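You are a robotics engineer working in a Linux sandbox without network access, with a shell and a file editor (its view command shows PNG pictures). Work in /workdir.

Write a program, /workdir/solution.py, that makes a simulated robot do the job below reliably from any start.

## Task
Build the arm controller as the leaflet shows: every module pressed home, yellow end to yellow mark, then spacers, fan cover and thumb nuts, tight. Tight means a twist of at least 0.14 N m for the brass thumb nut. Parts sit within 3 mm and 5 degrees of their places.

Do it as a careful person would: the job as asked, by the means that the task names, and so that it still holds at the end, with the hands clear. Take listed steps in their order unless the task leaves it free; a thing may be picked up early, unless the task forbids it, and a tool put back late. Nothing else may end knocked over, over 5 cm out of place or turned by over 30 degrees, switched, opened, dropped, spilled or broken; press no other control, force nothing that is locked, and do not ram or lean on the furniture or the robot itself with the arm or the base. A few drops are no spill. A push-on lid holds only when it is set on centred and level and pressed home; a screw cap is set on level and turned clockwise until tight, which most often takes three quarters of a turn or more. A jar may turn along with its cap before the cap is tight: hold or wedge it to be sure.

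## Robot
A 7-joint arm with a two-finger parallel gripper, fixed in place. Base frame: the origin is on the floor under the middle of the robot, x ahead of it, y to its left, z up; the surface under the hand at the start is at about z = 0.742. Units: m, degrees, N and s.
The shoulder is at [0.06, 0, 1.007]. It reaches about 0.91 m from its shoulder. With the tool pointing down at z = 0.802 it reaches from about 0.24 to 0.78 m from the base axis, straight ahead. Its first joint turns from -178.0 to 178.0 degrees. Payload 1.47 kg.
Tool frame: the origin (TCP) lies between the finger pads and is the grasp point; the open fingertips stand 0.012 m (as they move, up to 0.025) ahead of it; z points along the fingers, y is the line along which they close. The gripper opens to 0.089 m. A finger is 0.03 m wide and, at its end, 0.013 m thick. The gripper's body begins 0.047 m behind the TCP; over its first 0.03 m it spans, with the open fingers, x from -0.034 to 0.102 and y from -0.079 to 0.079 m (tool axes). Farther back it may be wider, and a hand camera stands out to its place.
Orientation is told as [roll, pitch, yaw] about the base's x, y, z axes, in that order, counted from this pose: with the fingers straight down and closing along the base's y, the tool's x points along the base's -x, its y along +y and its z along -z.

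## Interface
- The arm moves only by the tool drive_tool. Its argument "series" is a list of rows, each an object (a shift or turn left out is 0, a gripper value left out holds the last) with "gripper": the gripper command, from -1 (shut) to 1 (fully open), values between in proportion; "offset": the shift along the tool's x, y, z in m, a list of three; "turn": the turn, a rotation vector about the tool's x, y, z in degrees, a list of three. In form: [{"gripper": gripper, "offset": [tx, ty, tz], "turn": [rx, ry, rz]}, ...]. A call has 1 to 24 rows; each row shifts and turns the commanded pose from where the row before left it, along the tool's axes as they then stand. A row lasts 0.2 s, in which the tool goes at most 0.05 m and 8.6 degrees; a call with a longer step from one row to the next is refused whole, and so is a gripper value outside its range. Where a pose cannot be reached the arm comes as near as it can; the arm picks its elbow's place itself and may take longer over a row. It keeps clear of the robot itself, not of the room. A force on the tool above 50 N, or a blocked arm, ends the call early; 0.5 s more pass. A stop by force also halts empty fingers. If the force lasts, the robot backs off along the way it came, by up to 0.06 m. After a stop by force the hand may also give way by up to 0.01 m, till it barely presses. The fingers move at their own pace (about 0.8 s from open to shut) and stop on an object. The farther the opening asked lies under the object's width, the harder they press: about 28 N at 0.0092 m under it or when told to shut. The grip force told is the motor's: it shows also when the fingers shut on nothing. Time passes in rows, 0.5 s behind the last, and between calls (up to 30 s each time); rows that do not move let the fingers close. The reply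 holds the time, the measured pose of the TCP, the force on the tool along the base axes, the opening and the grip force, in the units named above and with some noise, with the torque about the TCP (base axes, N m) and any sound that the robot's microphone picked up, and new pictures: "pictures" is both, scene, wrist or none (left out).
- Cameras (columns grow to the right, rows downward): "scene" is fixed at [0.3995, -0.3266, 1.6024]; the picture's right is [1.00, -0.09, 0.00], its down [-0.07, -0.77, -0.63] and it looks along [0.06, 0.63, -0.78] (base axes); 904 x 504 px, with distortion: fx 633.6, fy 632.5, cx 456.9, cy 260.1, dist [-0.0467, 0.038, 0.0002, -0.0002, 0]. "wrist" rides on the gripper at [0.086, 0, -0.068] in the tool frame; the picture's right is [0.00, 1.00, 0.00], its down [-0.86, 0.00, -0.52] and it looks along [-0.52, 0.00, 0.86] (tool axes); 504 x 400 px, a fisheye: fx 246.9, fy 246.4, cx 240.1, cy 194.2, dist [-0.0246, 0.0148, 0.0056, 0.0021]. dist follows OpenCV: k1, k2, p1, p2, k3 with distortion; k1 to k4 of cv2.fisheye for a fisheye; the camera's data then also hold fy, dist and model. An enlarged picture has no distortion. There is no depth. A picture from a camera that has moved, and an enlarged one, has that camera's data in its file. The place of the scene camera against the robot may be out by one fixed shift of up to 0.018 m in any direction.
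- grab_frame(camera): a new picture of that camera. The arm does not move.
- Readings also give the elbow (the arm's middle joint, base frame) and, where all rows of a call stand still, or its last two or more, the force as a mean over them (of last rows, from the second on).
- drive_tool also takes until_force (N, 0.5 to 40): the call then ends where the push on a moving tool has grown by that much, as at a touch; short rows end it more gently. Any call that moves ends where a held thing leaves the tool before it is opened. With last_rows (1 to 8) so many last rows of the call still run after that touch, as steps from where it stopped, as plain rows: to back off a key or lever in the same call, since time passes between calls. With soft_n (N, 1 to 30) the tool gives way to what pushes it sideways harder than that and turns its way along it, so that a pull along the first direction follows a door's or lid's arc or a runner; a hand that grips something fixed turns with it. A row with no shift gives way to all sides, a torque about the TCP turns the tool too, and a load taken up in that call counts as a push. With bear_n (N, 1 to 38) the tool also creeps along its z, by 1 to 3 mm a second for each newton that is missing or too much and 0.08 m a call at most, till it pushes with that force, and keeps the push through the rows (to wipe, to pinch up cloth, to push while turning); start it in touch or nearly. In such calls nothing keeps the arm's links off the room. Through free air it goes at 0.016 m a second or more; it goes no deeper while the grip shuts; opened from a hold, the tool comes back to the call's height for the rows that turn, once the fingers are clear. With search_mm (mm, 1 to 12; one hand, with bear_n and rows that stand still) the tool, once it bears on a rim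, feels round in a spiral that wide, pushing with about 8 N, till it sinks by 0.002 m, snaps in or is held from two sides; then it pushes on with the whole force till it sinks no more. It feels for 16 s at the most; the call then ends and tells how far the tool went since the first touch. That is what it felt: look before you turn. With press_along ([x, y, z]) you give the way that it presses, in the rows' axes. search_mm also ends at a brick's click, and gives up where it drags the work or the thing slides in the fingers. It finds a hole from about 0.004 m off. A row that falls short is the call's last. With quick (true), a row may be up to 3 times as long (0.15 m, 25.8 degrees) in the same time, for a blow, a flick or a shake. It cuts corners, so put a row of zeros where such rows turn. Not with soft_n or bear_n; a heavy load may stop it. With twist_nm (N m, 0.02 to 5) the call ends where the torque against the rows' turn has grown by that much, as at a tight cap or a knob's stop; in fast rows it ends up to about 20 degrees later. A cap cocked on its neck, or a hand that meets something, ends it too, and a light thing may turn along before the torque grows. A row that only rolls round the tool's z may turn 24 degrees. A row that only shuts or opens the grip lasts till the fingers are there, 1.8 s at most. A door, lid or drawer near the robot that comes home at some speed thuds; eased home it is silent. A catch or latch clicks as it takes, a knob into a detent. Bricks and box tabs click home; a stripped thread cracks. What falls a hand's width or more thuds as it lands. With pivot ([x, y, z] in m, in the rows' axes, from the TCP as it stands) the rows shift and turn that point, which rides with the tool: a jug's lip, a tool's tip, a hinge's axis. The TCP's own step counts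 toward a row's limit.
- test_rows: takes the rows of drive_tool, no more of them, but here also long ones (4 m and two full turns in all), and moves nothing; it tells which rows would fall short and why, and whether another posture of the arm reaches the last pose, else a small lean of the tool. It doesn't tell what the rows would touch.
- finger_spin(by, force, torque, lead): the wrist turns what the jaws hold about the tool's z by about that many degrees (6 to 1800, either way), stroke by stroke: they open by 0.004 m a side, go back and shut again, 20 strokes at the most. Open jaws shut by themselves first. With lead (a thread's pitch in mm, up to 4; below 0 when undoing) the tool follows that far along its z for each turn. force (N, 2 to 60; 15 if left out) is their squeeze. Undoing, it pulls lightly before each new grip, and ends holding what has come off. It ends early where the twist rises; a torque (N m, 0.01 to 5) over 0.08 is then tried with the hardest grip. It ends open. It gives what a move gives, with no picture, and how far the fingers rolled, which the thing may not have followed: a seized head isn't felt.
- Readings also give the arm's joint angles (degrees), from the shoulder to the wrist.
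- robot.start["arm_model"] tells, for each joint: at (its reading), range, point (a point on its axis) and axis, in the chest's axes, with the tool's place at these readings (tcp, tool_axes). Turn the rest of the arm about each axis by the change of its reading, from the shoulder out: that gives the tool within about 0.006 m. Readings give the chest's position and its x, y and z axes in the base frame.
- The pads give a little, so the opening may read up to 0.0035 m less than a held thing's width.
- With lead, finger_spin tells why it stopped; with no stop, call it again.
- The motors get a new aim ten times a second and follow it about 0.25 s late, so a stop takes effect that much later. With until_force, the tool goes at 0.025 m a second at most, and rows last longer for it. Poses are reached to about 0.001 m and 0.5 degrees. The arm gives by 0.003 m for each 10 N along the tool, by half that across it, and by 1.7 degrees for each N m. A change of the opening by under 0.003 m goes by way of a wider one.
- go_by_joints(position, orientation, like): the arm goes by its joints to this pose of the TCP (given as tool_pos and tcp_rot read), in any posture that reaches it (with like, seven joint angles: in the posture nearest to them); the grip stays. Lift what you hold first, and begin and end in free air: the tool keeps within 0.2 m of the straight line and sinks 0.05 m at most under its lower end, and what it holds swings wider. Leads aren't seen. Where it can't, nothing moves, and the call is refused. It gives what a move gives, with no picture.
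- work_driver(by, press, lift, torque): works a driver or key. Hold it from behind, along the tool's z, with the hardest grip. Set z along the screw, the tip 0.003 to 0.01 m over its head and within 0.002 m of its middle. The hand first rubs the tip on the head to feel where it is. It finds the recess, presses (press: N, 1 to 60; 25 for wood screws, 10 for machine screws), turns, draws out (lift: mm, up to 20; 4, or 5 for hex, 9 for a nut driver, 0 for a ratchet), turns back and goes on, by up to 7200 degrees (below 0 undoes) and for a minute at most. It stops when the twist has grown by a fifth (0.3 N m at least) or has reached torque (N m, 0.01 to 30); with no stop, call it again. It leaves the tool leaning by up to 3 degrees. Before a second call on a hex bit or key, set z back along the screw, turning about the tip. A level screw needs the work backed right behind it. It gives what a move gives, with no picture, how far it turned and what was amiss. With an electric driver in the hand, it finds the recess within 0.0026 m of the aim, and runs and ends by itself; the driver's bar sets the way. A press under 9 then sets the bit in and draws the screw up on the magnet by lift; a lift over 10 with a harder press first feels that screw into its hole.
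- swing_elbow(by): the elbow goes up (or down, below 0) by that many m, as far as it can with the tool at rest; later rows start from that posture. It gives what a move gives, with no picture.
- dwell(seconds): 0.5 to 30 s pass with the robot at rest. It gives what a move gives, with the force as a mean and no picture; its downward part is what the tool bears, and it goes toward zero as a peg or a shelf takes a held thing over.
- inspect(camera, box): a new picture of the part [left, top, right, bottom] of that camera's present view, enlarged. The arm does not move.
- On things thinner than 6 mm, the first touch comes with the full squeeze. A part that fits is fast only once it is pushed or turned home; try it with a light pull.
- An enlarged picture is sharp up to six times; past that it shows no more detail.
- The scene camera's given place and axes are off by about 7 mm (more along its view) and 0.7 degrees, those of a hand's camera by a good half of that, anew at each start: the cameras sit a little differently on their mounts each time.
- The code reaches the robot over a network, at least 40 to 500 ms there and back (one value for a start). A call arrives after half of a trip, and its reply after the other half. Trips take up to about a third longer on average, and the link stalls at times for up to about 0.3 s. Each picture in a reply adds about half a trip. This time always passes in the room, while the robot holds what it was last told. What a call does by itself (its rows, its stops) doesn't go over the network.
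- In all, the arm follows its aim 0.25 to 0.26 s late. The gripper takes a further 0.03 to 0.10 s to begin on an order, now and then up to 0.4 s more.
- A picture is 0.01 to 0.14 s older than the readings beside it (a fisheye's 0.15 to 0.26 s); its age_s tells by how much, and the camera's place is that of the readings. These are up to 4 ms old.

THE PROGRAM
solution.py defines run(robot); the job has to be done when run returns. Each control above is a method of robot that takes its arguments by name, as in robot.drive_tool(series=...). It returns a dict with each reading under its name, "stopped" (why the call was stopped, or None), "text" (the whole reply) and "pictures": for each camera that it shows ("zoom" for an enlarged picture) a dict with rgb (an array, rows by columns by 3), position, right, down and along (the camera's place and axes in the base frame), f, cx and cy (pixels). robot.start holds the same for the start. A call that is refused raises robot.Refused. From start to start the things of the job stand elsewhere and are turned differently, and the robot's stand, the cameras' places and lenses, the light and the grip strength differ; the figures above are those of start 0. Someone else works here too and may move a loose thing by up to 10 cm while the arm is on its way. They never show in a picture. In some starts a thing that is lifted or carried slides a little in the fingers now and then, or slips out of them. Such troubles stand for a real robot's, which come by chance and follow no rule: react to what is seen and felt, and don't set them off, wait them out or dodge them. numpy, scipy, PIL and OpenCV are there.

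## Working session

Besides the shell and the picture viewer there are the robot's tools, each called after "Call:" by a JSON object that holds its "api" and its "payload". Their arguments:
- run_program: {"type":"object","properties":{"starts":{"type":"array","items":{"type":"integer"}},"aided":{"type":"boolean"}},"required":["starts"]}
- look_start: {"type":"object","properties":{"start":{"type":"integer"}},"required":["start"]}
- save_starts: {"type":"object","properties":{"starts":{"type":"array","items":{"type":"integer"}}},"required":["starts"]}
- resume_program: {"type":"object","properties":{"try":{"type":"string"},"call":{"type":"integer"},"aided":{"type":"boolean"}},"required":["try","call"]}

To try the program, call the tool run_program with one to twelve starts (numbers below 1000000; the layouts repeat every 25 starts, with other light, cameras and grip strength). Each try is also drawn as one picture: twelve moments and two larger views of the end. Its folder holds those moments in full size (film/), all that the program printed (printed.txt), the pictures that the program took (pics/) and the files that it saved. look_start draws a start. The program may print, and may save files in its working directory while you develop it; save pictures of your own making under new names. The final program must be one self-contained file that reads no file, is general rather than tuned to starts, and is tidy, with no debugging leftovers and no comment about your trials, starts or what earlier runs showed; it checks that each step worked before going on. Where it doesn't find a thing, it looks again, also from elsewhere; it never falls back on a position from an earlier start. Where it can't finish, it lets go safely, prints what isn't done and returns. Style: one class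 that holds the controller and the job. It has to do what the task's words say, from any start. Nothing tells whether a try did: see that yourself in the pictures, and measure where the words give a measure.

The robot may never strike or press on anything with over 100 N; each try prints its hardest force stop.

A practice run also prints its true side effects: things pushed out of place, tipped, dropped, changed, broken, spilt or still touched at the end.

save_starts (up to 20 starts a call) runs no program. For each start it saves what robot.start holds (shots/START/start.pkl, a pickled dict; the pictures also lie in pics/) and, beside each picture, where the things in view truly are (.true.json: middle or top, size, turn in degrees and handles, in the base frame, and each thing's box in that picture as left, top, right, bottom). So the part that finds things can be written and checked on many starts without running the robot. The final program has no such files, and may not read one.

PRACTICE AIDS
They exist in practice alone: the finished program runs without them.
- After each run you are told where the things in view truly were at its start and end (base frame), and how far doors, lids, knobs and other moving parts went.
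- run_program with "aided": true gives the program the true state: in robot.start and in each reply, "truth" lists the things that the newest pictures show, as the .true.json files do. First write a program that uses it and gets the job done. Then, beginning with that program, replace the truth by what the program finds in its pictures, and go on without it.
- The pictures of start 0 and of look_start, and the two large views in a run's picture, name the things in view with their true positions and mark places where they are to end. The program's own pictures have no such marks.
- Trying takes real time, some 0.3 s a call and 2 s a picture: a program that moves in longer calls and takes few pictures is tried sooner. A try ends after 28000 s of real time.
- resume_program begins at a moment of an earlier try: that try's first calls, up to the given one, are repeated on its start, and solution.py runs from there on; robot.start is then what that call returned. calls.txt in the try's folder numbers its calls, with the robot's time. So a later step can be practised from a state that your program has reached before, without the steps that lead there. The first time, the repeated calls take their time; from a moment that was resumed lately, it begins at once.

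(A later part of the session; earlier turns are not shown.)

```bash
cd /workdir; cat dev/src/a_head.py dev/src/b_things.py
```

```text
"""Builds the arm controller: modules, spacers, fan cover and thumb nuts.

Lengths are in mm and angles in degrees. A pose is a 4 x 4 matrix in the base frame.
"""
from contextlib import suppress
from itertools import groupby, product
from operator import attrgetter, itemgetter
from types import SimpleNamespace as Record

import cv2
import numpy as np
from numpy.linalg import inv, norm
from scipy import ndimage
from scipy.optimize import differential_evolution
from scipy.spatial.transform import Rotation

X, Y, Z = np.eye(3)


def altered(record, **changes):
    return Record(**{**vars(record), **changes})


# ---------------------------------------------------------------- geometry

def shift(x=0.0, y=0.0, z=0.0):
    pose = np.eye(4)
    pose[:3, 3] = x, y, z
    return pose


def turn(axis, angle):
    pose = np.eye(4)
    pose[:3, :3] = cv2.Rodrigues(np.radians(angle) * np.asarray(axis, float))[0]
    return pose


def motion(step):
    """The pose for a shift and a rotation vector, given as six numbers."""
    return shift(*step[:3]) @ turn(step[3:], 1)


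def difference(start, end):
    """The shift and rotation vector from one pose to another, in the axes of the first."""
    between = inv(start) @ end
    return np.r_[between[:3, 3], Rotation.from_matrix(between[:3, :3]).as_rotvec(degrees=True)]


def apply(pose, points):
    return np.asarray(points, float) @ pose[:3, :3].T + pose[:3, 3]


def wrap(angle):
    return (angle + 180) % 360 - 180


def heading(vector):
    return np.degrees(np.arctan2(vector[1], vector[0]))


def hand(yaw, tilt=0.0):
    """Fingers down and camera toward yaw; a positive tilt raises the camera's side."""
    return turn(Z, yaw) @ turn(X, 180) @ turn(Y, tilt)


def fingertip(gap):
    """How far the fingertips stand ahead of the TCP at this opening."""
    return np.sqrt(55 ** 2 - (gap / 2 - 8.5) ** 2) - 29.7


def prism(outline, low, high, colour):
    """An upright convex solid: its corners and the planes that bound it."""
    sides = np.roll(outline, -1, 0) - outline
    normals = np.c_[sides[:, 1], -sides[:, 0]] / norm(sides, axis=1)[:, None]
    walls = np.c_[normals, np.zeros(len(outline)), -(normals * outline).sum(1)]
    corners = np.array([np.c_[outline, np.full(len(outline), z)] for z in (low, high)])
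    return Record(corners=corners, planes=np.r_[walls, [[0, 0, 1, -high], [0, 0, -1, low]]],
                  low=low, high=high, colour=colour, round=len(outline) > 4)


def block(x, y, length, width, low, high, colour=None, angle=0):
    square = np.array([[1, 1], [-1, 1], [-1, -1], [1, -1]]) * [length / 2, width / 2]
    return prism(square @ turn(Z, angle)[:2, :2].T + [x, y], low, high, colour)


def rod(x, y, diameter, low, high, colour=None):
    angles = np.radians(np.arange(0, 360, 15))
    return prism(np.c_[np.cos(angles), np.sin(angles)] * diameter / 2 + [x, y], low, high, colour)


def region(pose, low, high):
    """The six planes of a box that spans low to high in the given frame."""
    planes = np.r_[np.c_[np.eye(3), -np.array(high, float)], np.c_[-np.eye(3), low]]
    return planes @ inv(pose)


def skin(low, high, spacing):
    """Points on the surface of a box."""
    axes = [np.linspace(a, b, int(np.ceil((b - a) / spacing)) + 1) for a, b in zip(low, high)]
    points = np.array(list(product(*axes)))
    return points[((points == low) | (points == high)).any(1)]


def bounds(solids):
    """The lowest and the highest corner of the box round the solids."""
    corners = np.concatenate([solid.corners.reshape(-1, 3) for solid in solids])
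    return corners.min(0), corners.max(0)


def largest(mask):
    """The largest connected patch of a mask, without specks and slits."""
    labels, _ = ndimage.label(ndimage.binary_closing(ndimage.binary_opening(mask)))
    return labels == 1 + np.bincount(labels.ravel(), minlength=2)[1:].argmax()


def middle(thing):
    return apply(thing.pose, thing.kind.middle)


def hidden(points, eye, bodies):
    """Which points are hidden from the eye by convex bodies, each given by its planes."""
    result = np.zeros(len(points), bool)
    for planes in bodies:
        start = points @ planes[:, :3].T + planes[:, 3] + 0.12
        slope = (eye - points) @ planes[:, :3].T + 1e-9
        crossing = -start / slope
        result |= np.where(slope > 0, crossing, 1).min(1) > np.where(slope < 0, crossing, 0).max(1)
    return result


# ---------------------------------------------------------------- the things of the job

# Hue and its spread, saturation and its spread, brightness against the mat and its spread.
COLOURS = {'red': (357, 14, 0.45, 0.18, 0.75, 0.40), 'orange': (20, 5, 0.55, 0.20, 1.15, 0.25),
           'yellow': (48, 6, 0.55, 0.17, 1.15, 0.22), 'brass': (50, 5, 0.35, 0.25, 1.30, 0.18),
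           'green': (141, 8, 0.47, 0.09, 0.95, 0.20), 'teal': (181, 8, 0.48, 0.20, 0.80, 0.30),
           'blue': (221, 3, 0.52, 0.19, 0.95, 0.25), 'purple': (262, 11, 0.50, 0.19, 0.72, 0.45),
           'metal': (210, 60, 0.04, 0.07, 1.15, 0.35), 'white': (210, 30, 0.04, 0.06, 1.05, 0.35),
           'black': (210, 30, 0.14, 0.14, 0.35, 0.60), 'side': (210, 35, 0.30, 0.22, 0.45, 0.45),
           'wood': (34, 4, 0.33, 0.10, 1.05, 0.30), 'laminate': (135, 14, 0.42, 0.2, 0.6, 0.3)}
# How often glare bleaches a colour.
GLOSS = {'red': 0.1, 'orange': 0.15, 'yellow': 0.15, 'brass': 0.3,
         'teal': 0.05, 'blue': 0.1, 'purple': 0.05, 'black': 0.05}
MAT_HUE = 210
SLACK = 32
PIN_PITCH = 2.54


def edges(solids, spacing):
    """Points along the solids' edges, their directions, and the two faces beside a rod's side lines."""
    lines, plain = [], np.zeros((2, 4))
    for solid in solids:
        (bottom, top), walls = solid.corners, solid.planes[:-2]
        if solid.colour == 'pins':
            count = round(norm(top[1] - top[0]) / PIN_PITCH)
            pins = top.mean(0) + np.outer(np.arange(count) - (count - 1) / 2, X * PIN_PITCH)
            lines += [(pin * [1, 1, 0], pin, plain) for pin in pins]
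        elif solid.colour is not None:
            for k in range(len(top)):
                lines.append((top[k - 1], top[k], plain))
                if solid.high - solid.low > 0.5:
                    lines.append((bottom[k - 1], bottom[k], plain))
                    lines.append((bottom[k], top[k], walls[[k - 1, k]] * solid.round))
    samples = [(a + share * (b - a), (b - a) / norm(b - a), faces) for a, b, faces in lines
               for count in [max(1, int(norm(b - a) / spacing))] for share in (np.arange(count) + 0.5) / count]
    return [np.array(column) for column in zip(*samples)]


def toppling(shape, pose, axis):
    """For each degree of turn about a level axis: the height of the centre of mass, and the turn it topples to."""
    arms, turns = apply(pose, shape.corners) - apply(pose, shape.balance), np.arange(360)
    heights = -(np.outer(np.cos(np.radians(turns)), arms[:, 2])
                + np.outer(np.sin(np.radians(turns)), np.cross(axis, arms)[:, 2])).min(1)
    ends = (turns - 1 + np.argmin([np.roll(heights, 1), heights, np.roll(heights, -1)], 0)) % 360
    for _ in range(8):
        ends = ends[ends]
    return heights, ends


def grounded(shape, pose):
    """The shape turned as in the pose, with its middle over the origin and its lowest point at height 0."""
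    return shift(*-apply(pose, shape.middle)[:2], -apply(pose, shape.corners)[:, 2].min()) @ pose


def rests(shape):
    """The poses in which the shape can lie, upright first."""
    return [grounded(shape, turn(axis, angle)) for axis in ((X, Y) if shape.turns else (X,))
            for angle in np.unique(toppling(shape, np.eye(4), axis)[1])
            if (shape.turns == 1 or angle <= 180) and (axis is X or angle % 180)
            and (shape is not SPACER or angle < 180)]


def kind(name, solids, turns=1, spacing=1.3, boxes=None, warm=False, **more):
    """A kind of thing. It looks the same in so many turns about its z; 0 stands for a round thing.

    The flat patches of a warm kind are known to be redder than what lies round them.
    """
    corners = np.concatenate([solid.corners.reshape(-1, 3) for solid in solids])
    low, high = bounds(solids)
    boxes = boxes or [(low, high)]
    volumes = [cv2.contourArea(solid.corners[0, :, :2].astype(np.float32)) * (solid.high - solid.low)
               for solid in solids]
    return Record(name=name, solids=solids, turns=turns, corners=corners, edges=edges(solids, spacing),
                  middle=(low + high) / 2, size=high - low, boxes=boxes, warm=warm,
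                  balance=np.average([solid.corners.mean((0, 1)) for solid in solids], 0, volumes),
                  colours={solid.colour for solid in solids if solid.colour in COLOURS},
                  skin=np.concatenate([skin(*box, max(high - low) / 8) for box in boxes]), **more)


def module(name, colour, length, breadth, pins, mark, fittings, **more):
    """A circuit board on two rows of pins, with its yellow end toward -x."""
    rows = [block(0, side * pins[1], pins[0], *row) for side in (-1, 1)
            for row in ((0.6, 0, 6, 'pins'), (2.5, 6, 8.5, 'black'))]
    slab = rows + [block(0, 0, length, breadth, 8.5, 10.1, colour),
                   block(mark[0], 0, 2.85, mark[1], 10.1, 10.2, 'yellow')]
    return kind(name, slab + fittings, boxes=[bounds(fittings), bounds(slab)], **more)


def driver(colour, sink):
    fins = [block(2, 2.35 * k, 13, 1.04, 13, 21.8, sink) for k in range(-2, 3)]
    return module(f'{colour} driver', colour, 21, 15.5, (20.3, 6.35), (-8.6, 10),
                  [block(2, 0, 13, 10.4, 10.1, 13, sink)] + fins, width=10.4, hold=(2, 11.4, 0))


RED, PURPLE = driver('red', 'metal'), driver('purple', 'purple')
POWER = module('teal power module', 'teal', 35.9, 20.4, (30.5, 8.93), (-16.1, 12.2),
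               [block(0.9, 0, 11.7, 11.7, 10.1, 17, 'black'), rod(-9.8, 0, 6.9, 10.1, 18.9, 'metal'),
                rod(12.5, 0, 6.9, 10.1, 18.9, 'metal')], width=35.9, hold=(0, 2.5, 90))
RADIO = module('black radio module', 'black', 28.8, 19, (22.9, 8.27), (-12.7, 12),
               [block(3, 0, 15.6, 13.8, 10.1, 13.5, 'metal')], width=28.8, hold=(0, 2.5, 90))
PROCESSOR = module('blue processor', 'blue', 42.8, 18, (38.1, 7.62), (-19.65, 12),
                   [block(16.9, 0, 8.6, 7.8, 10.1, 13.8, 'metal'), block(-2.9, 0, 8.2, 8.2, 10.1, 11.2, 'black', 45)],
                   width=42.8, hold=(0, 2.5, 90))
RELAY = kind('orange relay', [block(0, side * 6, 15, *row) for side in (-1, 1)
                              for row in ((0.6, 0, 6, 'pins'), (2.5, 5.8, 6, 'black'))]
             + [block(0, 0, 18.8, 15.4, 6, 21.6, 'orange')], turns=2, width=15.4, hold=(0, 10, 0))
PLUG = kind('green plug', [block(0, 0, 17.2, 10, 0, 6.8, 'green'), block(0, 0, 20.7, 14.7, 6.8, 20.6, 'green')]
            + [rod(x, 0, 3.7, 20.6, 20.7, 'metal') for x in (-6, 0, 6)], turns=2, width=14.7, hold=(0, 10, 0))
SPACER = kind('spacer', [rod(0, 0, 14, 0, 32, 'white'), rod(0, 0, 7.5, 32, 32.05, 'white')],
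              turns=0, width=14, hold=(0, 16, 0))
NUT = kind('thumb nut', [rod(0, 0, 12.8, 0, 3, 'brass'), rod(0, 0, 21.5, 3, 12, 'brass')]
           + [rod(0, 0, 6.4, height, height + 0.05, 'brass') for height in (-0.05, 12)],
           turns=0, width=21.5, hold=(0, 2.5, 0))
HUB_TOP = 22.0
STUDS = [(-88, 58), (88, 58), (88, -58), (-88, -58)]
COVER = kind('fan cover', [block(0, 0, 40, 40, 3, 23.3, 'black'), block(0, 0, 200, 140, 2.9, 3, 'clear')]
             + [rod(u, v, 9, 2.9, 3, 'clear') for u, v in STUDS], turns=2, spacing=2.5, width=40, hold=(0, 7, 0),
             boxes=[((-100, -70, 0), (100, 70, 3)), ((-20, -20, 3), (20, 20, 23))])
KINDS = [RED, PURPLE, POWER, RADIO, PROCESSOR, RELAY, PLUG, SPACER, COVER, NUT]

STUD_TOP = 41.5
COVER_TOP = 35.0
BOARD_HEIGHT = 11.0
DRIVER_PLACES = [(RED, -51), (PURPLE, -17), (PURPLE, 17), (RED, 51)]
SOCKETS = [(u, 36, 21.65, 6.35) for _, u in DRIVER_PLACES] + [
    (-52, -3, 39.7, 7.62), (3, -3, 25.4, 8.27), (55, -3, 31.3, 8.93), (18, -43, 16.3, 6), (52, -43, 16.3, 6)]
MARKS = [(u - 13.3, 36) for _, u in DRIVER_PLACES] + [(-76.4, -3), (-14.25, -3), (34.4, -3)]
BOARD = kind('board', [block(0, 0, 222.3, 150.4, -7.0, -6.9, 'white'), block(0, 0, 195.5, 135.5, -0.1, 0, 'laminate')]
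             + [block(u, 50.5, 20.3, 7.15, 0, 0.05, part.name.split()[0]) for part, u in DRIVER_PLACES]
             + [block(u, v, 2.94, 14.2, 0, 0.05, 'yellow') for u, v in MARKS]
             + [block(u, v + side * row, length, 4.43, 0, 8, 'black')
                for u, v, length, row in SOCKETS for side in (-1, 1)]
             + [block(u, -43, 22.5, 14.7, 0, 8.3, 'green') for u in (-52, -18)]
             + [rod(u, v, 6, 0, STUD_TOP) for u, v in STUDS], spacing=3,
             boxes=[((-111, -75, -11), (111, 75, -7)), ((-98, -68, -7), (98, 68, 0)), ((-64, -51, 0), (-6, -35, 8))]
             + [((u - length / 2, v - row - 2.2, 0), (u + length / 2, v + row + 2.2, 8))
                for u, v, length, row in SOCKETS]
             + [((u - 3, v - 3, 0), (u + 3, v + 3, STUD_TOP)) for u, v in STUDS])
MARKINGS = kind('board', [solid if solid.colour in ('white', 'red', 'yellow') else altered(solid, colour=None)
                          for solid in BOARD.solids], spacing=2, warm=True)
LEAFLET = kind('leaflet', [block(0, 148.5, 420, 297, 0, 0.1, 'white')], spacing=4, warm=True)

# The leaflet's steps in their order: each part and its place on the board.
PLACES = ([(shape, (u, 36, 2)) for shape, u in DRIVER_PLACES]
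          + [(POWER, (55, -3, 2)), (RADIO, (3, -3, 2)), (PROCESSOR, (-52, -3, 2))]
          + [(RELAY, (u, -43, 2)) for u in (18, 52)] + [(PLUG, (u, -43, 2)) for u in (-52, -18)]
          + [(SPACER, (u, v, 0)) for u, v in STUDS] + [(COVER, (0, 0, 32))]
          + [(NUT, (u, v, COVER_TOP)) for u, v in STUDS])
SOCKET_TOP = 8.3
CARRY_HEIGHT = 65.0
NUT_TWIST = 0.22
DOUBTFUL, SURE = 0.7, 0.82

STANCES = [(-40, 75), (-45, 45), (-25, 25), (2, 25), (-25, 25), (0, 1)]
TABLE = 742.0
FULL_GAP = 89.0
FINGER = np.r_[skin((-16, 0, -42), (16, 13, 0), 4), skin((-12, 0, -72), (12, 32, -40), 8)]
HAND = np.concatenate([skin(low, high, 14) for low, high in (
    ((-7, -87, -92), (7, 87, -44)), ((-29, -52, -85), (31, 52, -47)), ((-37, -52, -155), (37, 52, -85)),
    ((70, -14, -100), (110, 14, -60)), ((37, -8, -130), (80, 8, -95)), ((-58, -18, -121), (-33, 18, -83)),
    ((-38, -45, -300), (38, 45, -155)))])
```

```bash
cd /workdir; cat dev/src/c_robot.py dev/src/d_fit.py
```

```text
class Assembler:
    """The robot's controller and the job."""

    def __init__(self, robot):
        self.robot = robot
        start = robot.start
        model, chest = start['arm_model'], np.array(start['chest axes']).T
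        origin = 1000 * np.array(start['chest position'])
        self.rest_joints, self.joint_range = np.array(model['at']), np.array(model['range'])
        self.joint_points = 1000 * np.array(model['point']) @ chest.T + origin
        self.joint_axes = np.array(model['axis']) @ chest.T
        self.joint_axes /= norm(self.joint_axes, axis=1)[:, None]
        self.rest_tool = shift(*(1000 * chest @ model['tcp'] + origin))
        self.rest_tool[:3, :3] = Rotation.from_matrix(chest @ np.array(model['tool_axes']).T).as_matrix()
        self.shoulder = self.joint_points[1]
        self.read(start)
        self.aim = self.tool
        self.fisheye = self.view(start['pictures']['wrist'])
        self.mount = inv(self.tool) @ self.fisheye.camera
        self.table = TABLE
        self.board = None
        self.mat = None
        self.furniture = []
        self.tiles = []
        self.board_views = []
        self.needed = [shape for shape, _ in PLACES]
        self.parts = []
        self.fitted = []
        self.upset = []
        self.held = None
        self.clicked = False
        self.dropped = False
        self.last_seen = None
        self.seat = None
        self.swerve = 0
        self.mishaps = (RuntimeError, ValueError, cv2.error, robot.Refused)

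    # ------------------------------------------------------------ readings and plain moves

    def read(self, reply):
        self.tool = shift(*(1000 * np.array(reply['tool_pos'])))
        self.tool[:3, :3] = Rotation.from_euler('xyz', reply['tcp_rot'], degrees=True).as_matrix()
        self.tool = self.tool @ hand(180)
        self.gap = 1000 * reply['finger_gap']
        self.joints = np.array(reply['joint angles'])

    def call(self, name, **arguments):
        reply = getattr(self.robot, name)(**arguments)
        if 'tool_pos' in reply:
            self.read(reply)
        self.clicked = self.clicked or any(sound in reply['text'] for sound in ('snap', 'click'))
        return reply

    def follow(self, poses, step=45.0, pause=0, **options):
        """Drives through the poses in straight lines; gives the reason if it was stopped."""
        rows, route = [], [self.aim]
        for goal in poses:
            start, whole = route[-1], difference(route[-1], goal)
            count = int(max(norm(whole[:3]) / step, norm(whole[3:]) / 8)) + 1
            route += [start @ motion(whole * (k + 1) / count) for k in range(count)]
        for before, after in zip(route, route[1:]):
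            row = difference(before, after)
            rows.append({'offset': (row[:3] / 1000).tolist(), 'turn': row[3:].tolist()})
        rows += [{}] * pause
        for first in range(0, len(rows), 24):
            reply = self.call('drive_tool', series=rows[first:first + 24], **options)
            self.aim = route[min(first + 24, len(route) - 1)]
            if reply['stopped'] or 'out of reach' in reply['text']:
                self.aim = self.tool
                return reply['stopped'] or 'out of reach'
        return None

    def move(self, *poses, **options):
        stop = self.follow(poses, **options)
        if stop:
            raise RuntimeError(f'a move ended early: {stop}')

    def settle(self, goal, axes, tolerance):
        """Corrects, along these base axes, what the joints' friction leaves between the hand and its goal."""
        for _ in range(6):
            miss = (goal - self.tool)[:3, 3] * axes
            if norm(miss) < tolerance or self.follow([shift(*miss) @ self.aim], pause=1, until_force=5):
                return

    def grip(self, gap):
        self.call('drive_tool', series=[{'gripper': float(np.clip(gap / FULL_GAP * 2 - 1, -1, 1))}])

    def jump(self, joints, goal):
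        angles = Rotation.from_matrix((goal @ inv(hand(180)))[:3, :3]).as_euler('xyz', degrees=True)
        stop = self.call('go_by_joints', position=(goal[:3, 3] / 1000).tolist(),
                         orientation=angles.tolist(), like=joints.tolist())['stopped']
        self.aim = self.tool if stop else goal
        if stop:
            raise RuntimeError(f'a move ended early: {stop}')

    # ------------------------------------------------------------ reach and clearance

    def forward(self, joints):
        """The tool's pose at these joint angles, with a point and the axis of each joint."""
        pose, points, axes = np.eye(4), [], []
        for point, axis, angle in zip(self.joint_points, self.joint_axes, joints - self.rest_joints):
            points.append(apply(pose, point))
            axes.append(pose[:3, :3] @ axis)
            link = turn(axis, angle)
            link[:3, 3] = point - link[:3, :3] @ point
            pose = pose @ link
        return pose @ self.rest_tool, np.array(points), np.array(axes)

    def spare_reach(self, tool):
        """How far the wrist is from being too near the shoulder or too far from it."""
        shoulder = apply(inv(tool), self.shoulder)
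        distance = np.hypot(norm(shoulder[:2]) - 76, shoulder[2] + 247)
        return min(distance - 172, 640 - distance)

    def posture(self, goal, near=None):
        """Joint angles, elbow up and well inside their range, that reach the pose, or None."""
        if self.spare_reach(goal) < 0:
            return None
        if near is None:
            joints = np.array([heading(apply(goal, [0, 0, -290]) - self.shoulder), 25, 0, 105, 0, 50, 0])
            between = inv(self.forward(joints)[0]) @ goal
            joints[6] = heading([between[0, 0] + between[1, 1], between[1, 0] - between[0, 1]])
        else:
            joints = near.copy()
        ease = np.array([1, 1, 0.25, 1, 0.6, 1, 1])
        for _ in range(25):
            pose, points, axes = self.forward(joints)
            miss = difference(pose, goal)
            error = np.r_[pose[:3, :3] @ miss[:3], pose[:3, :3] @ miss[3:] * 5]
            if norm(error) < 0.3:
                spare = np.minimum(joints - self.joint_range[:, 0], self.joint_range[:, 1] - joints)
                return joints if (spare > [12, 12, 12, 5, 12, 12, 12]).all() and joints[3] > 35 else None
            slopes = np.r_[np.radians(np.cross(axes, pose[:3, 3] - points).T), 5 * axes.T] * ease
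            change = ease * (slopes.T @ np.linalg.solve(slopes @ slopes.T + 0.01 * np.eye(6), error))
            joints += change / max(1, np.abs(change).max() / 25)
        return None

    def assembly(self):
        """The planes of the board and of what is fitted to it."""
        things = [] if self.board is None else [Record(kind=BOARD, pose=self.board)] + self.fitted
        return [region(thing.pose, *box) for thing in things for box in thing.kind.boxes]

    def obstacles(self, without=None):
        """The planes of all that is known to stand about; the table comes last."""
        boxes = self.assembly() + [region(part.pose, *box) for part in self.parts for box in part.kind.boxes
                                   if part is not without and part.trust > DOUBTFUL]
        column = region(shift(*self.shoulder), (-90, -90, -400), (90, 90, 100))
        table = region(shift(z=self.table), (-2000, -2000, -500), (2000, 2000, 0))
        return np.array(boxes + self.furniture + [column, table])

    def clearance(self, tool, gap, obstacles, load=None):
        """The least distance from the hand, and the points it carries, to the obstacles."""
        finger = FINGER + [0, gap / 2, fingertip(gap)]
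        points = [HAND, finger, finger * [1, -1, 1]] + ([] if load is None else [load])
        points = apply(tool, np.concatenate(points))
        low, high = points.min(0), points.max(0)
        normals, offsets = obstacles[..., :3], obstacles[..., 3]
        least = (normals @ (low + high) / 2 - np.abs(normals) @ (high - low) / 2 + offsets).max(1)
        near = least < 30
        if not near.any():
            return 30.0
        return min(30.0, (normals[near] @ points.T + offsets[near][..., None]).max(1).min())

    def passable(self, start, end, obstacles, load, margin):
        """Whether the straight way between two postures keeps the margin from all obstacles."""
        for share in np.linspace(0, 1, int(np.abs(end - start).max() / 3) + 2)[1:]:
            tool = self.forward(start + share * (end - start))[0]
            if self.clearance(tool, self.gap, obstacles, load) < margin:
                return False
        return True

    def route(self, goal):
        """Postures that lead from here to the goal round the leaflet and over the work, or None."""
        start, end = self.joints, self.posture(goal)
        if end is None:
            return None
        load = None if self.held is None else apply(self.held.grip, self.held.kind.skin)
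        obstacles = self.obstacles()
        margin = min(12, *(self.clearance(pose, self.gap, obstacles, load) - 3 for pose in (self.tool, goal)))

        def aside(joints, rise, inward):
            pose = self.forward(joints)[0]
            way = (self.shoulder - pose[:3, 3]) * [1, 1, 0]
            return self.posture(shift(*(way / norm(way) * inward + Z * rise)) @ pose, joints)

        detours = [(0, 0), (25, 0), (60, 0), (30, 60), (100, 60), (60, 130), (140, 130), (100, 220), (220, 100)]
        for detour in detours:
            halfway, first, last = (aside(joints, *detour) for joints in ((start + end) / 2, start, end))
            for stops in [[halfway], [first], [last], [first, last]] if any(detour) else [[]]:
                way = [start] + stops + [end]
                if all(stop is not None for stop in stops) and all(
                        self.passable(a, b, obstacles, load, margin) for a, b in zip(way, way[1:])):
                    return way
        return None

    def travel(self, goal):
        """Takes the hand to a pose in free air, gently if it holds a part."""
        way = self.route(goal)
        if way is None:
            raise RuntimeError('no free way was found')
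        for start, end in zip(way, way[1:]):
            stop = goal if end is way[-1] else self.forward(end)[0]
            if self.held is None:
                self.jump(end, stop)
            else:
                shares = np.linspace(0, 1, int(np.abs(end - start).max() / 15) + 2)[1:-1]
                self.move(*(self.forward(start + share * (end - start))[0] for share in shares), stop, step=40)

    # ------------------------------------------------------------ pictures

    @staticmethod
    def view(picture):
        camera = shift(*(1000 * np.array(picture['position'])))
        axes = np.array([picture['right'], picture['down'], picture['along']]).T
        camera[:3, :3] = Rotation.from_matrix(axes).as_matrix()
        return Record(rgb=picture['rgb'], camera=camera, model=picture.get('model'), dist=picture.get('dist'),
                      focal=np.array([picture['f'], picture.get('fy', picture['f'])]),
                      centre=np.array([picture['cx'], picture['cy']]))

    @staticmethod
    def project(view, points, camera=None):
        """The pixels at which base-frame points appear."""
        local = apply(inv(view.camera if camera is None else camera), points)
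        plane = local[..., :2] / np.maximum(local[..., 2:], 1e-3)
        if view.dist is not None:
            radius = np.maximum(norm(plane, axis=-1, keepdims=True), 1e-9)
            if view.model == 'fisheye':
                angle = np.arctan(radius)
                plane = plane * angle / radius * np.polyval([*view.dist[::-1], 1], angle ** 2)
            else:
                plane = plane * np.polyval([view.dist[1], view.dist[0], 1], radius ** 2)
        return plane * view.focal + view.centre

    def fingers(self):
        """The fingers as bodies that may hide things from the camera."""
        inner, tip = self.gap / 2, fingertip(self.gap)
        return [region(self.tool @ turn(Z, side), *box) for side in (0, 180)
                for box in (((-17, inner - 0.3, tip - 42), (17, inner + 14, tip + 1)),
                            ((-15, inner, tip - 75), (15, inner + 32, tip - 38)))]

    def look(self, point=None, span=None, settle=True):
        """A picture from the hand at rest: all it sees, or a patch that wide round a point."""
        if settle:
            self.call('dwell', seconds=0.5)
        camera = self.tool @ self.mount
        if point is None:
            picture = self.call('grab_frame', camera='wrist')['pictures']['wrist']
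        else:
            half = max(42, self.fisheye.focal[0] * np.arctan(span / 2 / norm(point - camera[:3, 3])))
            pixel = self.project(self.fisheye, point, camera)
            box = np.clip([pixel - half, pixel + half], 0, self.fisheye.rgb.shape[1::-1])
            picture = self.call('inspect', camera='wrist', box=box.astype(int).ravel().tolist())['pictures']['zoom']
        return altered(self.view(picture), tool=self.tool, camera=camera, fingers=self.fingers(),
                       assembly=np.array(self.assembly()))

    def facing(self, point, distance, yaw, tilt, off):
        """The pose whose camera sees the point at that distance, so many degrees off the tool's z."""
        sight = self.mount[:3, 3] + distance * turn(Y, -off)[:3, 2]
        return shift(*point) @ hand(yaw, tilt) @ shift(*-sight)

    def go_and_look(self, point, distance, span, yaws, tilts=(10, 25, 40, -10), off=12):
        """Looks at the point from the first free place that has a clear sight of it, from farther off if need be."""
        obstacles = self.obstacles()
        for farther, aside, tilt, yaw in product((1, 1.2, 1.45), (0, 20, -20), tilts, yaws):
            pose = self.facing(point, farther * distance, yaw + aside + self.swerve, tilt, off)
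            blind = hidden(point[None], (pose @ self.mount)[:3, 3], self.furniture)[0]
            if not blind and self.clearance(pose, self.gap, obstacles) > 15 and self.route(pose):
                with suppress(self.robot.Refused):
                    self.travel(pose)
                    return self.look(point, span)
        return None

    # ------------------------------------------------------------ fitting a shape to edges

    def find_edges(self, view, camera, shape, pose, reach):
        """For each visible edge point of the shape, the nearest edge in the picture and its weight."""
        points, directions, faces = shape.edges
        eye = apply(inv(pose), camera[:3, 3])
        seen = (faces @ np.r_[eye, 1]).prod(1) <= 0
        bodies = [solid.planes for solid in shape.solids if solid.colour != 'pins' and (solid.colour or solid.high > 6)]
        nearby = list(view.assembly[(view.assembly @ pose[:, 3]).max(1) < 50]) if shape in KINDS else []
        seen[seen] = ~hidden(points[seen], eye, bodies + [planes @ pose for planes in view.fingers + nearby])
        pixels = self.project(view, apply(pose, points), camera)
        seen &= ((pixels > 6) & (pixels < np.array(view.rgb.shape[1::-1]) - 7)).all(1)
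        points, pixels = points[seen], pixels[seen]
        along = self.project(view, apply(pose, points + directions[seen]), camera) - pixels
        along /= np.maximum(norm(along, axis=1, keepdims=True), 1e-9)
        across = along[:, ::-1] * [1, -1]
        if len(points) == 0:
            return points, pixels, across, np.zeros(0)
        if not hasattr(view, 'tones'):
            view.tones = np.sqrt(view.rgb.astype(np.float32) / 255 + 0.02)
        offsets = np.arange(-reach - 2, reach + 2.01, 0.5)
        line = pixels[:, None] + offsets[:, None] * across[:, None]
        profile = np.mean([cv2.remap(view.tones, (line + k * along[:, None]).astype(np.float32), None,
                                     cv2.INTER_LINEAR, borderMode=cv2.BORDER_REPLICATE) for k in (-2, 0, 2)], 0)
        slope = 2 * ndimage.gaussian_filter1d(profile, 1.6, axis=1, order=1)
        slope = np.maximum(slope[..., 0] - slope[..., 2], 0) if shape.warm else norm(slope, axis=2)
        peaks = slope * (slope >= np.roll(slope, 1, 1)) * (slope > np.roll(slope, -1, 1)) * (abs(offsets) <= reach)
        best = (np.minimum(peaks, 0.04) * np.exp(-1.4 * (offsets / reach) ** 2)).argmax(1).clip(1, len(offsets) - 2)
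        before, peak, after = (slope[np.arange(len(best)), best + k] for k in (-1, 0, 1))
        bend = np.minimum(before - 2 * peak + after, -1e-9)
        offset = offsets[best] + (0.25 * (before - after) / bend).clip(-0.5, 0.5)
        weights = ((peaks[np.arange(len(best)), best] - 0.005) / 0.015).clip(0, 1)
        return points, pixels + offset[:, None] * across, across, weights

    def fit(self, views, shape, pose, spread, reaches=(1.5, 1.0, 0.6, 0.4), frame=None):
        """Moves the shape until its edges meet those in the pictures.

        The spread tells how far it may shift and turn in the frame's axes; six more numbers free
        the camera's mount too. Gives the pose, the mount's correction and the share of edges met.
        """
        centre = apply(pose, shape.middle)
        frame = shift(*centre) if frame is None else frame
        local = inv(frame) @ pose
        scales = [view.focal[0] / norm(view.camera[:3, 3] - centre) for view in views]
        stiffness = np.diag(1 / np.array(spread, float) ** 2)
        state, quality = np.zeros(len(spread)), 0.0

        def placed(state):
            return frame @ motion(state[:6]) @ local, motion(state[6:]) if len(state) > 6 else np.eye(4)

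        def misses(state, found):
            where, mount = placed(state)
            return np.concatenate([
                ((self.project(view, apply(where, points), view.camera @ mount) - pixels) * across).sum(1)
                for view, (points, pixels, across, _) in zip(views, found)])

        for reach in reaches:
            where, mount = placed(state)
            spans = [max(2.0, reach * scale) for scale in scales]
            found = [self.find_edges(view, view.camera @ mount, shape, where, span) for view, span in zip(views, spans)]
            weights = np.concatenate([entry[3] for entry in found])
            if len(weights) < 10:
                return pose, np.eye(4), 0.0
            spans = np.repeat(spans, [len(entry[3]) for entry in found])
            miss = misses(state, found)
            slopes = np.array([misses(state + 0.01 * unit, found) - miss for unit in np.eye(len(state))]).T / 0.01
            change = np.zeros(len(state))
            for softness in (1, 0.7, 0.5, 0.35, 0.3, 0.3):
                trust = weights / (1 + ((miss + slopes @ change) / (softness * spans)) ** 2) ** 2
                change = -np.linalg.solve(slopes.T @ (slopes * trust[:, None]) + stiffness,
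                                          slopes.T @ (trust * miss) + stiffness @ state)
            state += change
            quality = np.mean(weights * (abs(miss + slopes @ change) < 0.55 * spans))
        return *placed(state), quality
```

```bash
cd /workdir; cat dev/src/e_find.py
```

```text
    # ------------------------------------------------------------ finding parts by their colours

    @staticmethod
    def ground(view, pixels, height):
        """Where the lines of sight through these pixels of an undistorted view reach that height."""
        plane = (np.asarray(pixels) - view.centre) / view.focal
        rays = plane @ view.camera[:3, :2].T + view.camera[:3, 2]
        return view.camera[:3, 3] + rays * (height - view.camera[2, 3]) / np.minimum(rays[..., 2:], -1e-3)

    @staticmethod
    def hues(rgb):
        """Hue, saturation and the logarithm of the brightness of each pixel."""
        hue, saturation, value = cv2.split(cv2.cvtColor(rgb.astype(np.float32) / 255, cv2.COLOR_RGB2HSV))
        return hue, saturation, np.log(value + 0.02)

    def expected(self, view, names):
        """For each pixel, the number of the colour that the board and what is fitted should show there, or -1."""
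        things = [Record(kind=BOARD, pose=self.board)] + self.fitted
        solids = [(solid.colour or 'metal', apply(thing.pose, solid.corners))
                  for thing in things for solid in thing.kind.solids]
        labels = np.full(view.rgb.shape[:2], -1, np.int8)
        for colour, corners in sorted(solids, key=lambda solid: solid[1][1, 0, 2]):
            if colour in names:
                pixels = self.project(view, corners.reshape(-1, 3)).clip(-2000, 2000).round().astype(np.int32)
                cv2.fillConvexPoly(labels, cv2.convexHull(pixels), names.index(colour))
        return labels

    def align(self, earlier, view):
        """An earlier picture of the board from about the same place, laid over the view."""
        pixels = np.dstack(np.meshgrid(*map(np.arange, view.rgb.shape[1::-1])))
        places = self.project(earlier, self.ground(view, pixels, self.board[2, 3] + SOCKET_TOP)).astype(np.float32)
        rough = cv2.remap(earlier.rgb, places, None, cv2.INTER_LINEAR, borderMode=cv2.BORDER_REPLICATE)
        window = cv2.createHanningWindow(view.rgb.shape[1::-1], cv2.CV_64F)
        places += cv2.phaseCorrelate(view.rgb.mean(2), rough.mean(2), window)[0]
        return cv2.remap(earlier.rgb, places, None, cv2.INTER_LINEAR, borderMode=cv2.BORDER_REPLICATE)

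    def weigh(self, view, earlier=None):
        """A small copy of the view that tells how much better each colour explains a pixel than the ground does.

        What the ground looks like is taken from an earlier view of the same place, if there is one.
        """
        centre = self.ground(view, np.array(view.rgb.shape[1::-1]) / 2, self.table)
        factor = min(1.0, 1.3 * norm(centre - view.camera[:3, 3]) / view.focal[0])
        sheet = altered(view, focal=view.focal * factor, centre=(view.centre + 0.5) * factor - 0.5)
        sheet.rgb = cv2.resize(view.rgb, None, fx=factor, fy=factor, interpolation=cv2.INTER_AREA)
        hue, saturation, light = self.hues(sheet.rgb)
        chroma = saturation * np.exp(1j * np.radians(hue))

        def likeness(hue, hue_spread, saturation, saturation_spread, level, level_spread):
            turned = chroma * np.exp(-1j * np.radians(hue))
            across = 0.022 + saturation * np.radians(hue_spread)
            distance = (((turned.real - saturation) / saturation_spread) ** 2 + (turned.imag / across) ** 2
                        + ((light - level) / level_spread) ** 2)
            return 1 / np.square(np.square(1 + distance / 5)) / (across * saturation_spread * level_spread)

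        mat = ((abs(hue - MAT_HUE) < 7) & (saturation > 0.35)) + 1e-6
        share, *sums = (cv2.blur(part, (71, 71)) + 0.01 * part.mean()
                        for part in mat * [0 * hue + 1, hue, saturation, light])
        mat = [(total / share).astype(np.float32) for total in sums]
        colours = {name: likeness(*colour[:4], mat[2] + np.log(colour[4]), colour[5])
                   for name, colour in COLOURS.items()}
        plain = 1 + 0.1 * colours.pop('wood')
        for name, share in GLOSS.items():
            colours[name] += share * likeness(COLOURS[name][0], 15, 0.07, 0.09, mat[2] + 0.25, 0.2)
        if earlier is None:
            local = cv2.resize(cv2.medianBlur(sheet.rgb[::2, ::2].copy(), 57), hue.shape[::-1])
            expected = self.expected(sheet, list(colours))
            for label, name in enumerate(colours):
                shown = expected >= 0 if name == 'side' else expected == label
                plain += cv2.dilate(shown.astype(np.float32), np.ones((7, 7))) * colours[name]
        else:
            local = cv2.resize(self.align(earlier, view), None, fx=factor, fy=factor, interpolation=cv2.INTER_AREA)
        for tint, depth, level in (mat, self.hues(local)):
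            plain += 0.35 * likeness(tint, 1, depth, 0.04, level, 0.13)
            plain += 0.15 * likeness(tint, 3, depth, 0.07, level - 0.5, 0.45)
        del colours['laminate']
        rows, columns = np.mgrid[1:hue.shape[0]:3, 1:hue.shape[1]:3]
        points = self.ground(sheet, np.dstack([columns, rows]), self.table).reshape(-1, 3)
        covered = hidden(points, view.camera[:3, 3], self.backdrop() + view.fingers).reshape(rows.shape)
        sheet.open = cv2.resize(ndimage.binary_dilation(covered).astype(np.uint8), hue.shape[::-1]) == 0
        evidence = np.log((1 + np.array(list(colours.values()))) / plain) * sheet.open
        sheet.strange = evidence.max(0).clip(0, 4)
        layers = np.pad([*evidence, -0.5 * sheet.strange], [(0, 0), (SLACK, SLACK), (SLACK, SLACK)]).astype(np.float32)
        sheet.names = [*colours, 'ground']
        sheet.evidence = np.lib.stride_tricks.sliding_window_view(layers, (2 * SLACK + 1,) * 2, axis=(1, 2))
        return sheet

    def paint(self, sheet, shape, pose, stride=1):
        """The colours and pixels of the shape and of the ground round it."""
        eye = apply(inv(pose), sheet.camera[:3, 3])[2]
        solids = sorted((solid for solid in shape.solids if solid.colour != 'clear'),
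                        key=lambda solid: -abs(solid.high + solid.low - 2 * eye))
        pixels = self.project(sheet, apply(pose, np.concatenate([solid.corners for solid in solids], 1)))
        corner = np.floor(pixels.min((0, 1))).astype(int) - 7
        pixels = ((pixels - corner) * 16).astype(np.int32)
        labels, first = np.full(pixels.max((0, 1))[::-1] // 16 + 8, -1, np.int8), 0
        for label, thickness in ((sheet.names.index('ground'), 12), (-1, 5)):
            cv2.polylines(labels, [cv2.convexHull(pixels.reshape(-1, 2))], True, label, thickness, cv2.LINE_8, 4)
        for solid in solids:
            own = pixels[:, first:first + solid.corners.shape[1]]
            first += own.shape[1]
            for name, points in (('side', own), (solid.colour, own[1] if pose[2, 2] > 0.9 else own)):
                if solid.colour != 'pins':
                    outline = cv2.convexHull(points.reshape(-1, 2))
                    cv2.fillConvexPoly(labels, outline, sheet.names.index(name), cv2.LINE_8, 4)
        pixels = np.argwhere(labels.T[::stride, ::stride] >= 0) * stride
        return labels.T[tuple(pixels.T)], pixels + corner

    def score(self, sheet, shape, pose, slack):
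        """How well the shape's colours fit at the best shift by up to so many pixels, and that shift."""
        stride = 1 if slack < 8 else 2
        labels, pixels = self.paint(sheet, shape, pose, stride)
        columns, rows = pixels.clip(0, np.array(sheet.open.shape[::-1]) - 1).T
        shifts = slice(SLACK - slack, SLACK + slack + 1, stride)
        _, best, _, place = cv2.minMaxLoc(sheet.evidence[..., shifts, shifts][labels, rows, columns].sum(0))
        return best * stride ** 2, np.array(place) * stride - slack

    def match(self, sheet, shape, pose, yaws, slack):
        """The best fit of the shape's colours among these turns of the pose and shifts by so many pixels."""
        poses = [shift(*pose[:3, 3]) @ turn(Z, yaw) @ shift(*-pose[:3, 3]) @ pose for yaw in yaws]
        score, step, pose = max(((*self.score(sheet, shape, pose, slack), pose) for pose in poses), key=itemgetter(0))
        centre = apply(pose, shape.middle)
        way = self.ground(sheet, self.project(sheet, centre) + step, centre[2]) - centre
        return Record(kind=shape, score=score, pose=shift(*way) @ pose)

    def verify(self, view, sheet, shape, pose):
        """A sighting of the upright shape near the pose, with a quality from 0 to 1 for its edges and colours."""
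        pose, _, quality = self.fit([view], shape, pose, (2, 2, 0.002, 0.01, 0.01, 6), (2, 1.2, 0.7, 0.5))
        labels, pixels = self.paint(sheet, shape, pose)
        labels, pixels = (column[labels != sheet.names.index('ground')] for column in (labels, pixels))
        inside = ((pixels >= 0) & (pixels < sheet.open.shape[::-1])).all(1)
        columns, rows = pixels[inside].T
        shown, score = sheet.open[rows, columns].sum(), max(0, self.score(sheet, shape, pose, 1)[0])
        yellow = sheet.names.index('yellow')
        mark = (sheet.evidence[yellow, rows, columns, SLACK, SLACK] > 1) & (labels[inside] == yellow)
        merit = quality * min(1, score / shown) if inside.mean() > 0.95 and shown > 0.7 * len(pixels) else 0
        return Record(kind=shape, pose=pose, pixels=pixels, score=score * quality ** 2, quality=merit, views=[view],
                      marked='yellow' not in shape.colours or mark.sum() > 14)

    def identify(self, view, sheet, pixel, shapes):
        """Sightings of upright parts that may explain what stands out at the pixel, the best first."""
        def period(shape):
            return 360 // shape.turns if shape.turns else 1

        def refined(guess, side):
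            yaws = range(side - 8, side + 9, 4) if guess.kind.turns else [0]
            return self.verify(view, sheet, guess.kind, self.match(sheet, guess.kind, guess.pose, yaws, 5).pose)

        guesses = []
        for shape in shapes:
            spot = self.ground(sheet, pixel, self.table + 0.75 * shape.size[2])
            guesses.append(self.match(sheet, shape, shift(*spot[:2], self.table), range(0, period(shape), 18),
                                      min(SLACK, int(12 + shape.size[1] / 2))))
        guesses.sort(key=attrgetter('score'), reverse=True)
        least = guesses[0].score - 0.5 * abs(guesses[0].score)
        found = [refined(guess, 0) for guess in guesses[:5] if guess.score >= least]
        best = max(found, key=attrgetter('score'))
        found += [refined(best, side) for side in range(90, period(best.kind), 90) if best.quality > 0.35]
        return sorted(found, key=attrgetter('score'), reverse=True)

    def sightings(self, view, shapes):
        """What stands out in the view, each as the upright part that it is most like.

        The suspects of a sighting are all the shapes that its colours allow.
        """
        sheet, found = self.weigh(view), []
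        xx, xy, yy = (ndimage.gaussian_filter(sheet.strange, 11, order) for order in ((0, 2), (1, 1), (2, 0)))
        roundness = 11 ** 2 * (-(xx + yy) / 2 - np.hypot((xx - yy) / 2, xy)) * sheet.open
        outline = self.project(sheet, apply(self.board, block(0, 0, 206, 144, 0, 5).corners[1]))
        cv2.fillConvexPoly(roundness, outline.clip(-2000, 2000).astype(np.int32), 0)

        def suspects(pixel, colours, share):
            patches = sheet.evidence[:, pixel[1], pixel[0], SLACK - 18:SLACK + 18, SLACK - 18:SLACK + 18]
            totals = [patches[[sheet.names.index(name) for name in shape.colours | colours]].max(0).clip(0).sum()
                      for shape in shapes]
            return [shape for shape, total in zip(shapes, totals) if total >= share * max(totals)]

        for _ in range(20):
            _, peak, _, pixel = cv2.minMaxLoc(roundness)
            if peak < 0.2:
                break
            cv2.circle(roundness, pixel, 16, 0, -1)
            best, *others = self.identify(view, sheet, pixel, suspects(pixel, {'side'}, 0.7))
            lead = 1 - max([other.score for other in others], default=0) / (best.score + 1)
            best.trust = best.quality + lead / 2 * (best.quality > 0.3)
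            best.spot = middle(best) if best.trust > SURE else self.ground(sheet, pixel, self.table + 9)
            best.peak, best.suspects = peak, suspects(pixel, set(), 0.8)
            best.suspects += [best.kind] * (best.kind not in best.suspects)
            if all(norm(middle(best) - middle(other)) > 14 for other in found):
                found.append(best)
                if best.quality > 0.3:
                    cv2.fillConvexPoly(roundness, cv2.convexHull(best.pixels), 0)
        return found

    def support(self, view, shape, pose):
        """The length of the shape's edges that the picture shows, and the length that it lacks."""
        scale = view.focal[0] / norm(view.camera[:3, 3] - pose[:3, 3])
        _, pixels, _, weights = self.find_edges(view, view.camera, shape, pose, max(1.5, 0.4 * scale))
        cells = np.unique(np.round(pixels / scale / 1.3), axis=0, return_inverse=True)[1].ravel()
        met = np.zeros(len(cells))
        np.maximum.at(met, cells, weights)
        return met.sum(), len(set(cells)) - met.sum()

    def triangulate(self, sheets, shape, pose, slack):
        """The pose, shifted to where the shape's colours fit in all the views."""
        centre, weights, pull = apply(pose, shape.middle), 0.01 * np.eye(3), np.zeros(3)
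        for sheet in sheets:
            pixel = self.project(sheet, centre) + self.score(sheet, shape, pose, slack)[1]
            point = self.ground(sheet, pixel, centre[2])
            sight = (point - sheet.camera[:3, 3]) / norm(point - sheet.camera[:3, 3])
            across = np.eye(3) - np.outer(sight, sight)
            weights, pull = weights + across, pull + across @ (point - centre)
        return shift(*np.linalg.solve(weights, pull)) @ pose

    def lie_of(self, views, sheets, shapes, point):
        """The part that lies at the point, resting or leaning in any way.

        It is of whichever shape best fits the edges in the views and the colours in the sheets.
        """
        by_score = attrgetter('score')

        def guess(shape, pose):
            return Record(kind=shape, pose=pose, score=sum(self.score(sheet, shape, pose, 3)[0] for sheet in sheets))

        def turned(part, rotation):
            return part.pose @ shift(*part.kind.middle) @ rotation @ shift(*-part.kind.middle)

        def fitted(shape, pose, spread=(2, 2, 2, 8, 8, 8), reaches=(3, 2.5, 2, 1.5, 1, 0.6, 0.5)):
            part = guess(shape, self.fit(views, shape, pose, spread, reaches)[0])
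            met, lacking = np.sum([self.support(view, shape, part.pose) for view in views], 0)
            area = sum((self.paint(sheet, shape, part.pose)[0] != sheet.names.index('ground')).sum()
                       for sheet in sheets)
            part.views, part.quality = views, met / (met + lacking + 1)
            plausible = part.score > 0.3 * area or part.quality > 0.92
            part.trust = (part.quality + np.clip(0.1 * part.score / area - 0.1, -0.1, 0.2)) * plausible
            part.score = np.sqrt(max(0, part.score)) * (met - lacking)
            return part

        guesses = []
        for shape in shapes:
            for rest in rests(shape):
                foot = shift(*point[:2], max(self.table, point[2] - apply(rest, shape.middle)[2]))
                ring = [guess(shape, self.match(sheets[0], shape, foot @ turn(Z, yaw) @ rest, [0], 18).pose)
                        for yaw in range(0, 360, 10 if shape.turns or abs(rest[2, 2]) < 0.9 else 360)]
                peaks = ndimage.maximum_filter1d([part.score for part in ring], 7, mode='wrap')
                guesses += [part for part, peak in zip(ring, peaks) if part.score == peak]
        guesses.sort(key=by_score, reverse=True)
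        found = [fitted(part.kind, part.pose, (2, 2, 0.3, 1.5, 1.5, 6), (2.5, 1.5, 1, 0.6, 0.5))
                 for part in guesses[:16 + 8 * len(shapes)]]
        if not 0.25 < max(found, key=by_score).quality < 0.9:
            return self.levelled(max(found, key=by_score))
        leaning = []
        for shape in shapes:
            resting = [guess(shape, self.triangulate(sheets, shape, part.pose, 28))
                       for part in [part for part in guesses if part.kind is shape][:6]]
            rough = max(resting, key=by_score)
            rotations = Rotation.from_quat(np.random.default_rng(0).normal(size=(1200 // (shape.turns or 8), 4)))
            leaning += resting + [guess(shape, self.triangulate(sheets, shape, turned(rough, turn(axis, 1)), 8))
                                  for axis in rotations.as_rotvec(degrees=True)]
        found += [fitted(part.kind, part.pose) for part in sorted(leaning, key=by_score, reverse=True)[:40]]
        for angle in (180, 90, 15, 7):
            found += [fitted(part.kind, turned(part, turn(axis, angle)))
                      for part in sorted(found, key=by_score, reverse=True)[:3] for axis in (X, Y, Z, -X, -Y, -Z)]
        return self.levelled(max(found, key=by_score))

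    def lie_of_cover(self, views, point):
        """The cover, level or leaning, found near the point by the pale hub of its fan and then by its outline."""
        def support(pose):
            met, lacking = np.sum([self.support(view, COVER, pose) for view in views], 0)
            return met / (met + lacking + 1)

        def fitted(pose):
            return self.fit(views, COVER, pose, (1, 1, 1, 4, 4, 4), (8, 6, 4, 3, 2, 1, 0.6))[0]

        hubs = np.mgrid[-100:101:2, -100:101:2, 18:92:2].reshape(3, -1).T + [*point[:2], self.table]
        contrasts = []
        for view in views:
            scale, light = view.focal[0] / norm(view.camera[:3, 3] - point), self.hues(view.rgb)[2]
            disc, ring = (cv2.circle(np.zeros((99, 99), np.uint8), (49, 49), int(radius * scale), 1, thickness)
                          for radius, thickness in ((4.5, -1), (13, 2)))
            contrast = cv2.erode(light, disc) - cv2.filter2D(light, -1, ring / ring.sum())
            contrasts.append(ndimage.map_coordinates(contrast, self.project(view, hubs).T[::-1], order=1))
        hub = shift(*hubs[(np.min(contrasts, 0) + np.mean(contrasts, 0)).argmax()])
        poses = [hub @ turn(X, roll) @ turn(Y, pitch) @ turn(Z, yaw) @ shift(z=-HUB_TOP)
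                 for roll, pitch, yaw in product(range(-24, 25, 8), range(-24, 25, 8), range(0, 180, 6))]
        pose = max(map(fitted, sorted(poses, key=support, reverse=True)[:40]), key=support)
        quality = support(pose)
        return self.levelled(Record(kind=COVER, pose=pose, views=views, quality=quality, trust=quality + 0.05,
                                    spot=apply(pose, COVER.middle), suspects=[COVER], peak=1))

    @staticmethod
    def levelled(part):
        """The part, taken as standing level if it very nearly does."""
        if part.pose[2, 2] > (0.9999 if part.kind is COVER else 0.998):
            part.pose = shift(*middle(part)) @ turn(Z, heading(part.pose[:, 0])) @ shift(*-part.kind.middle)
        return part
```

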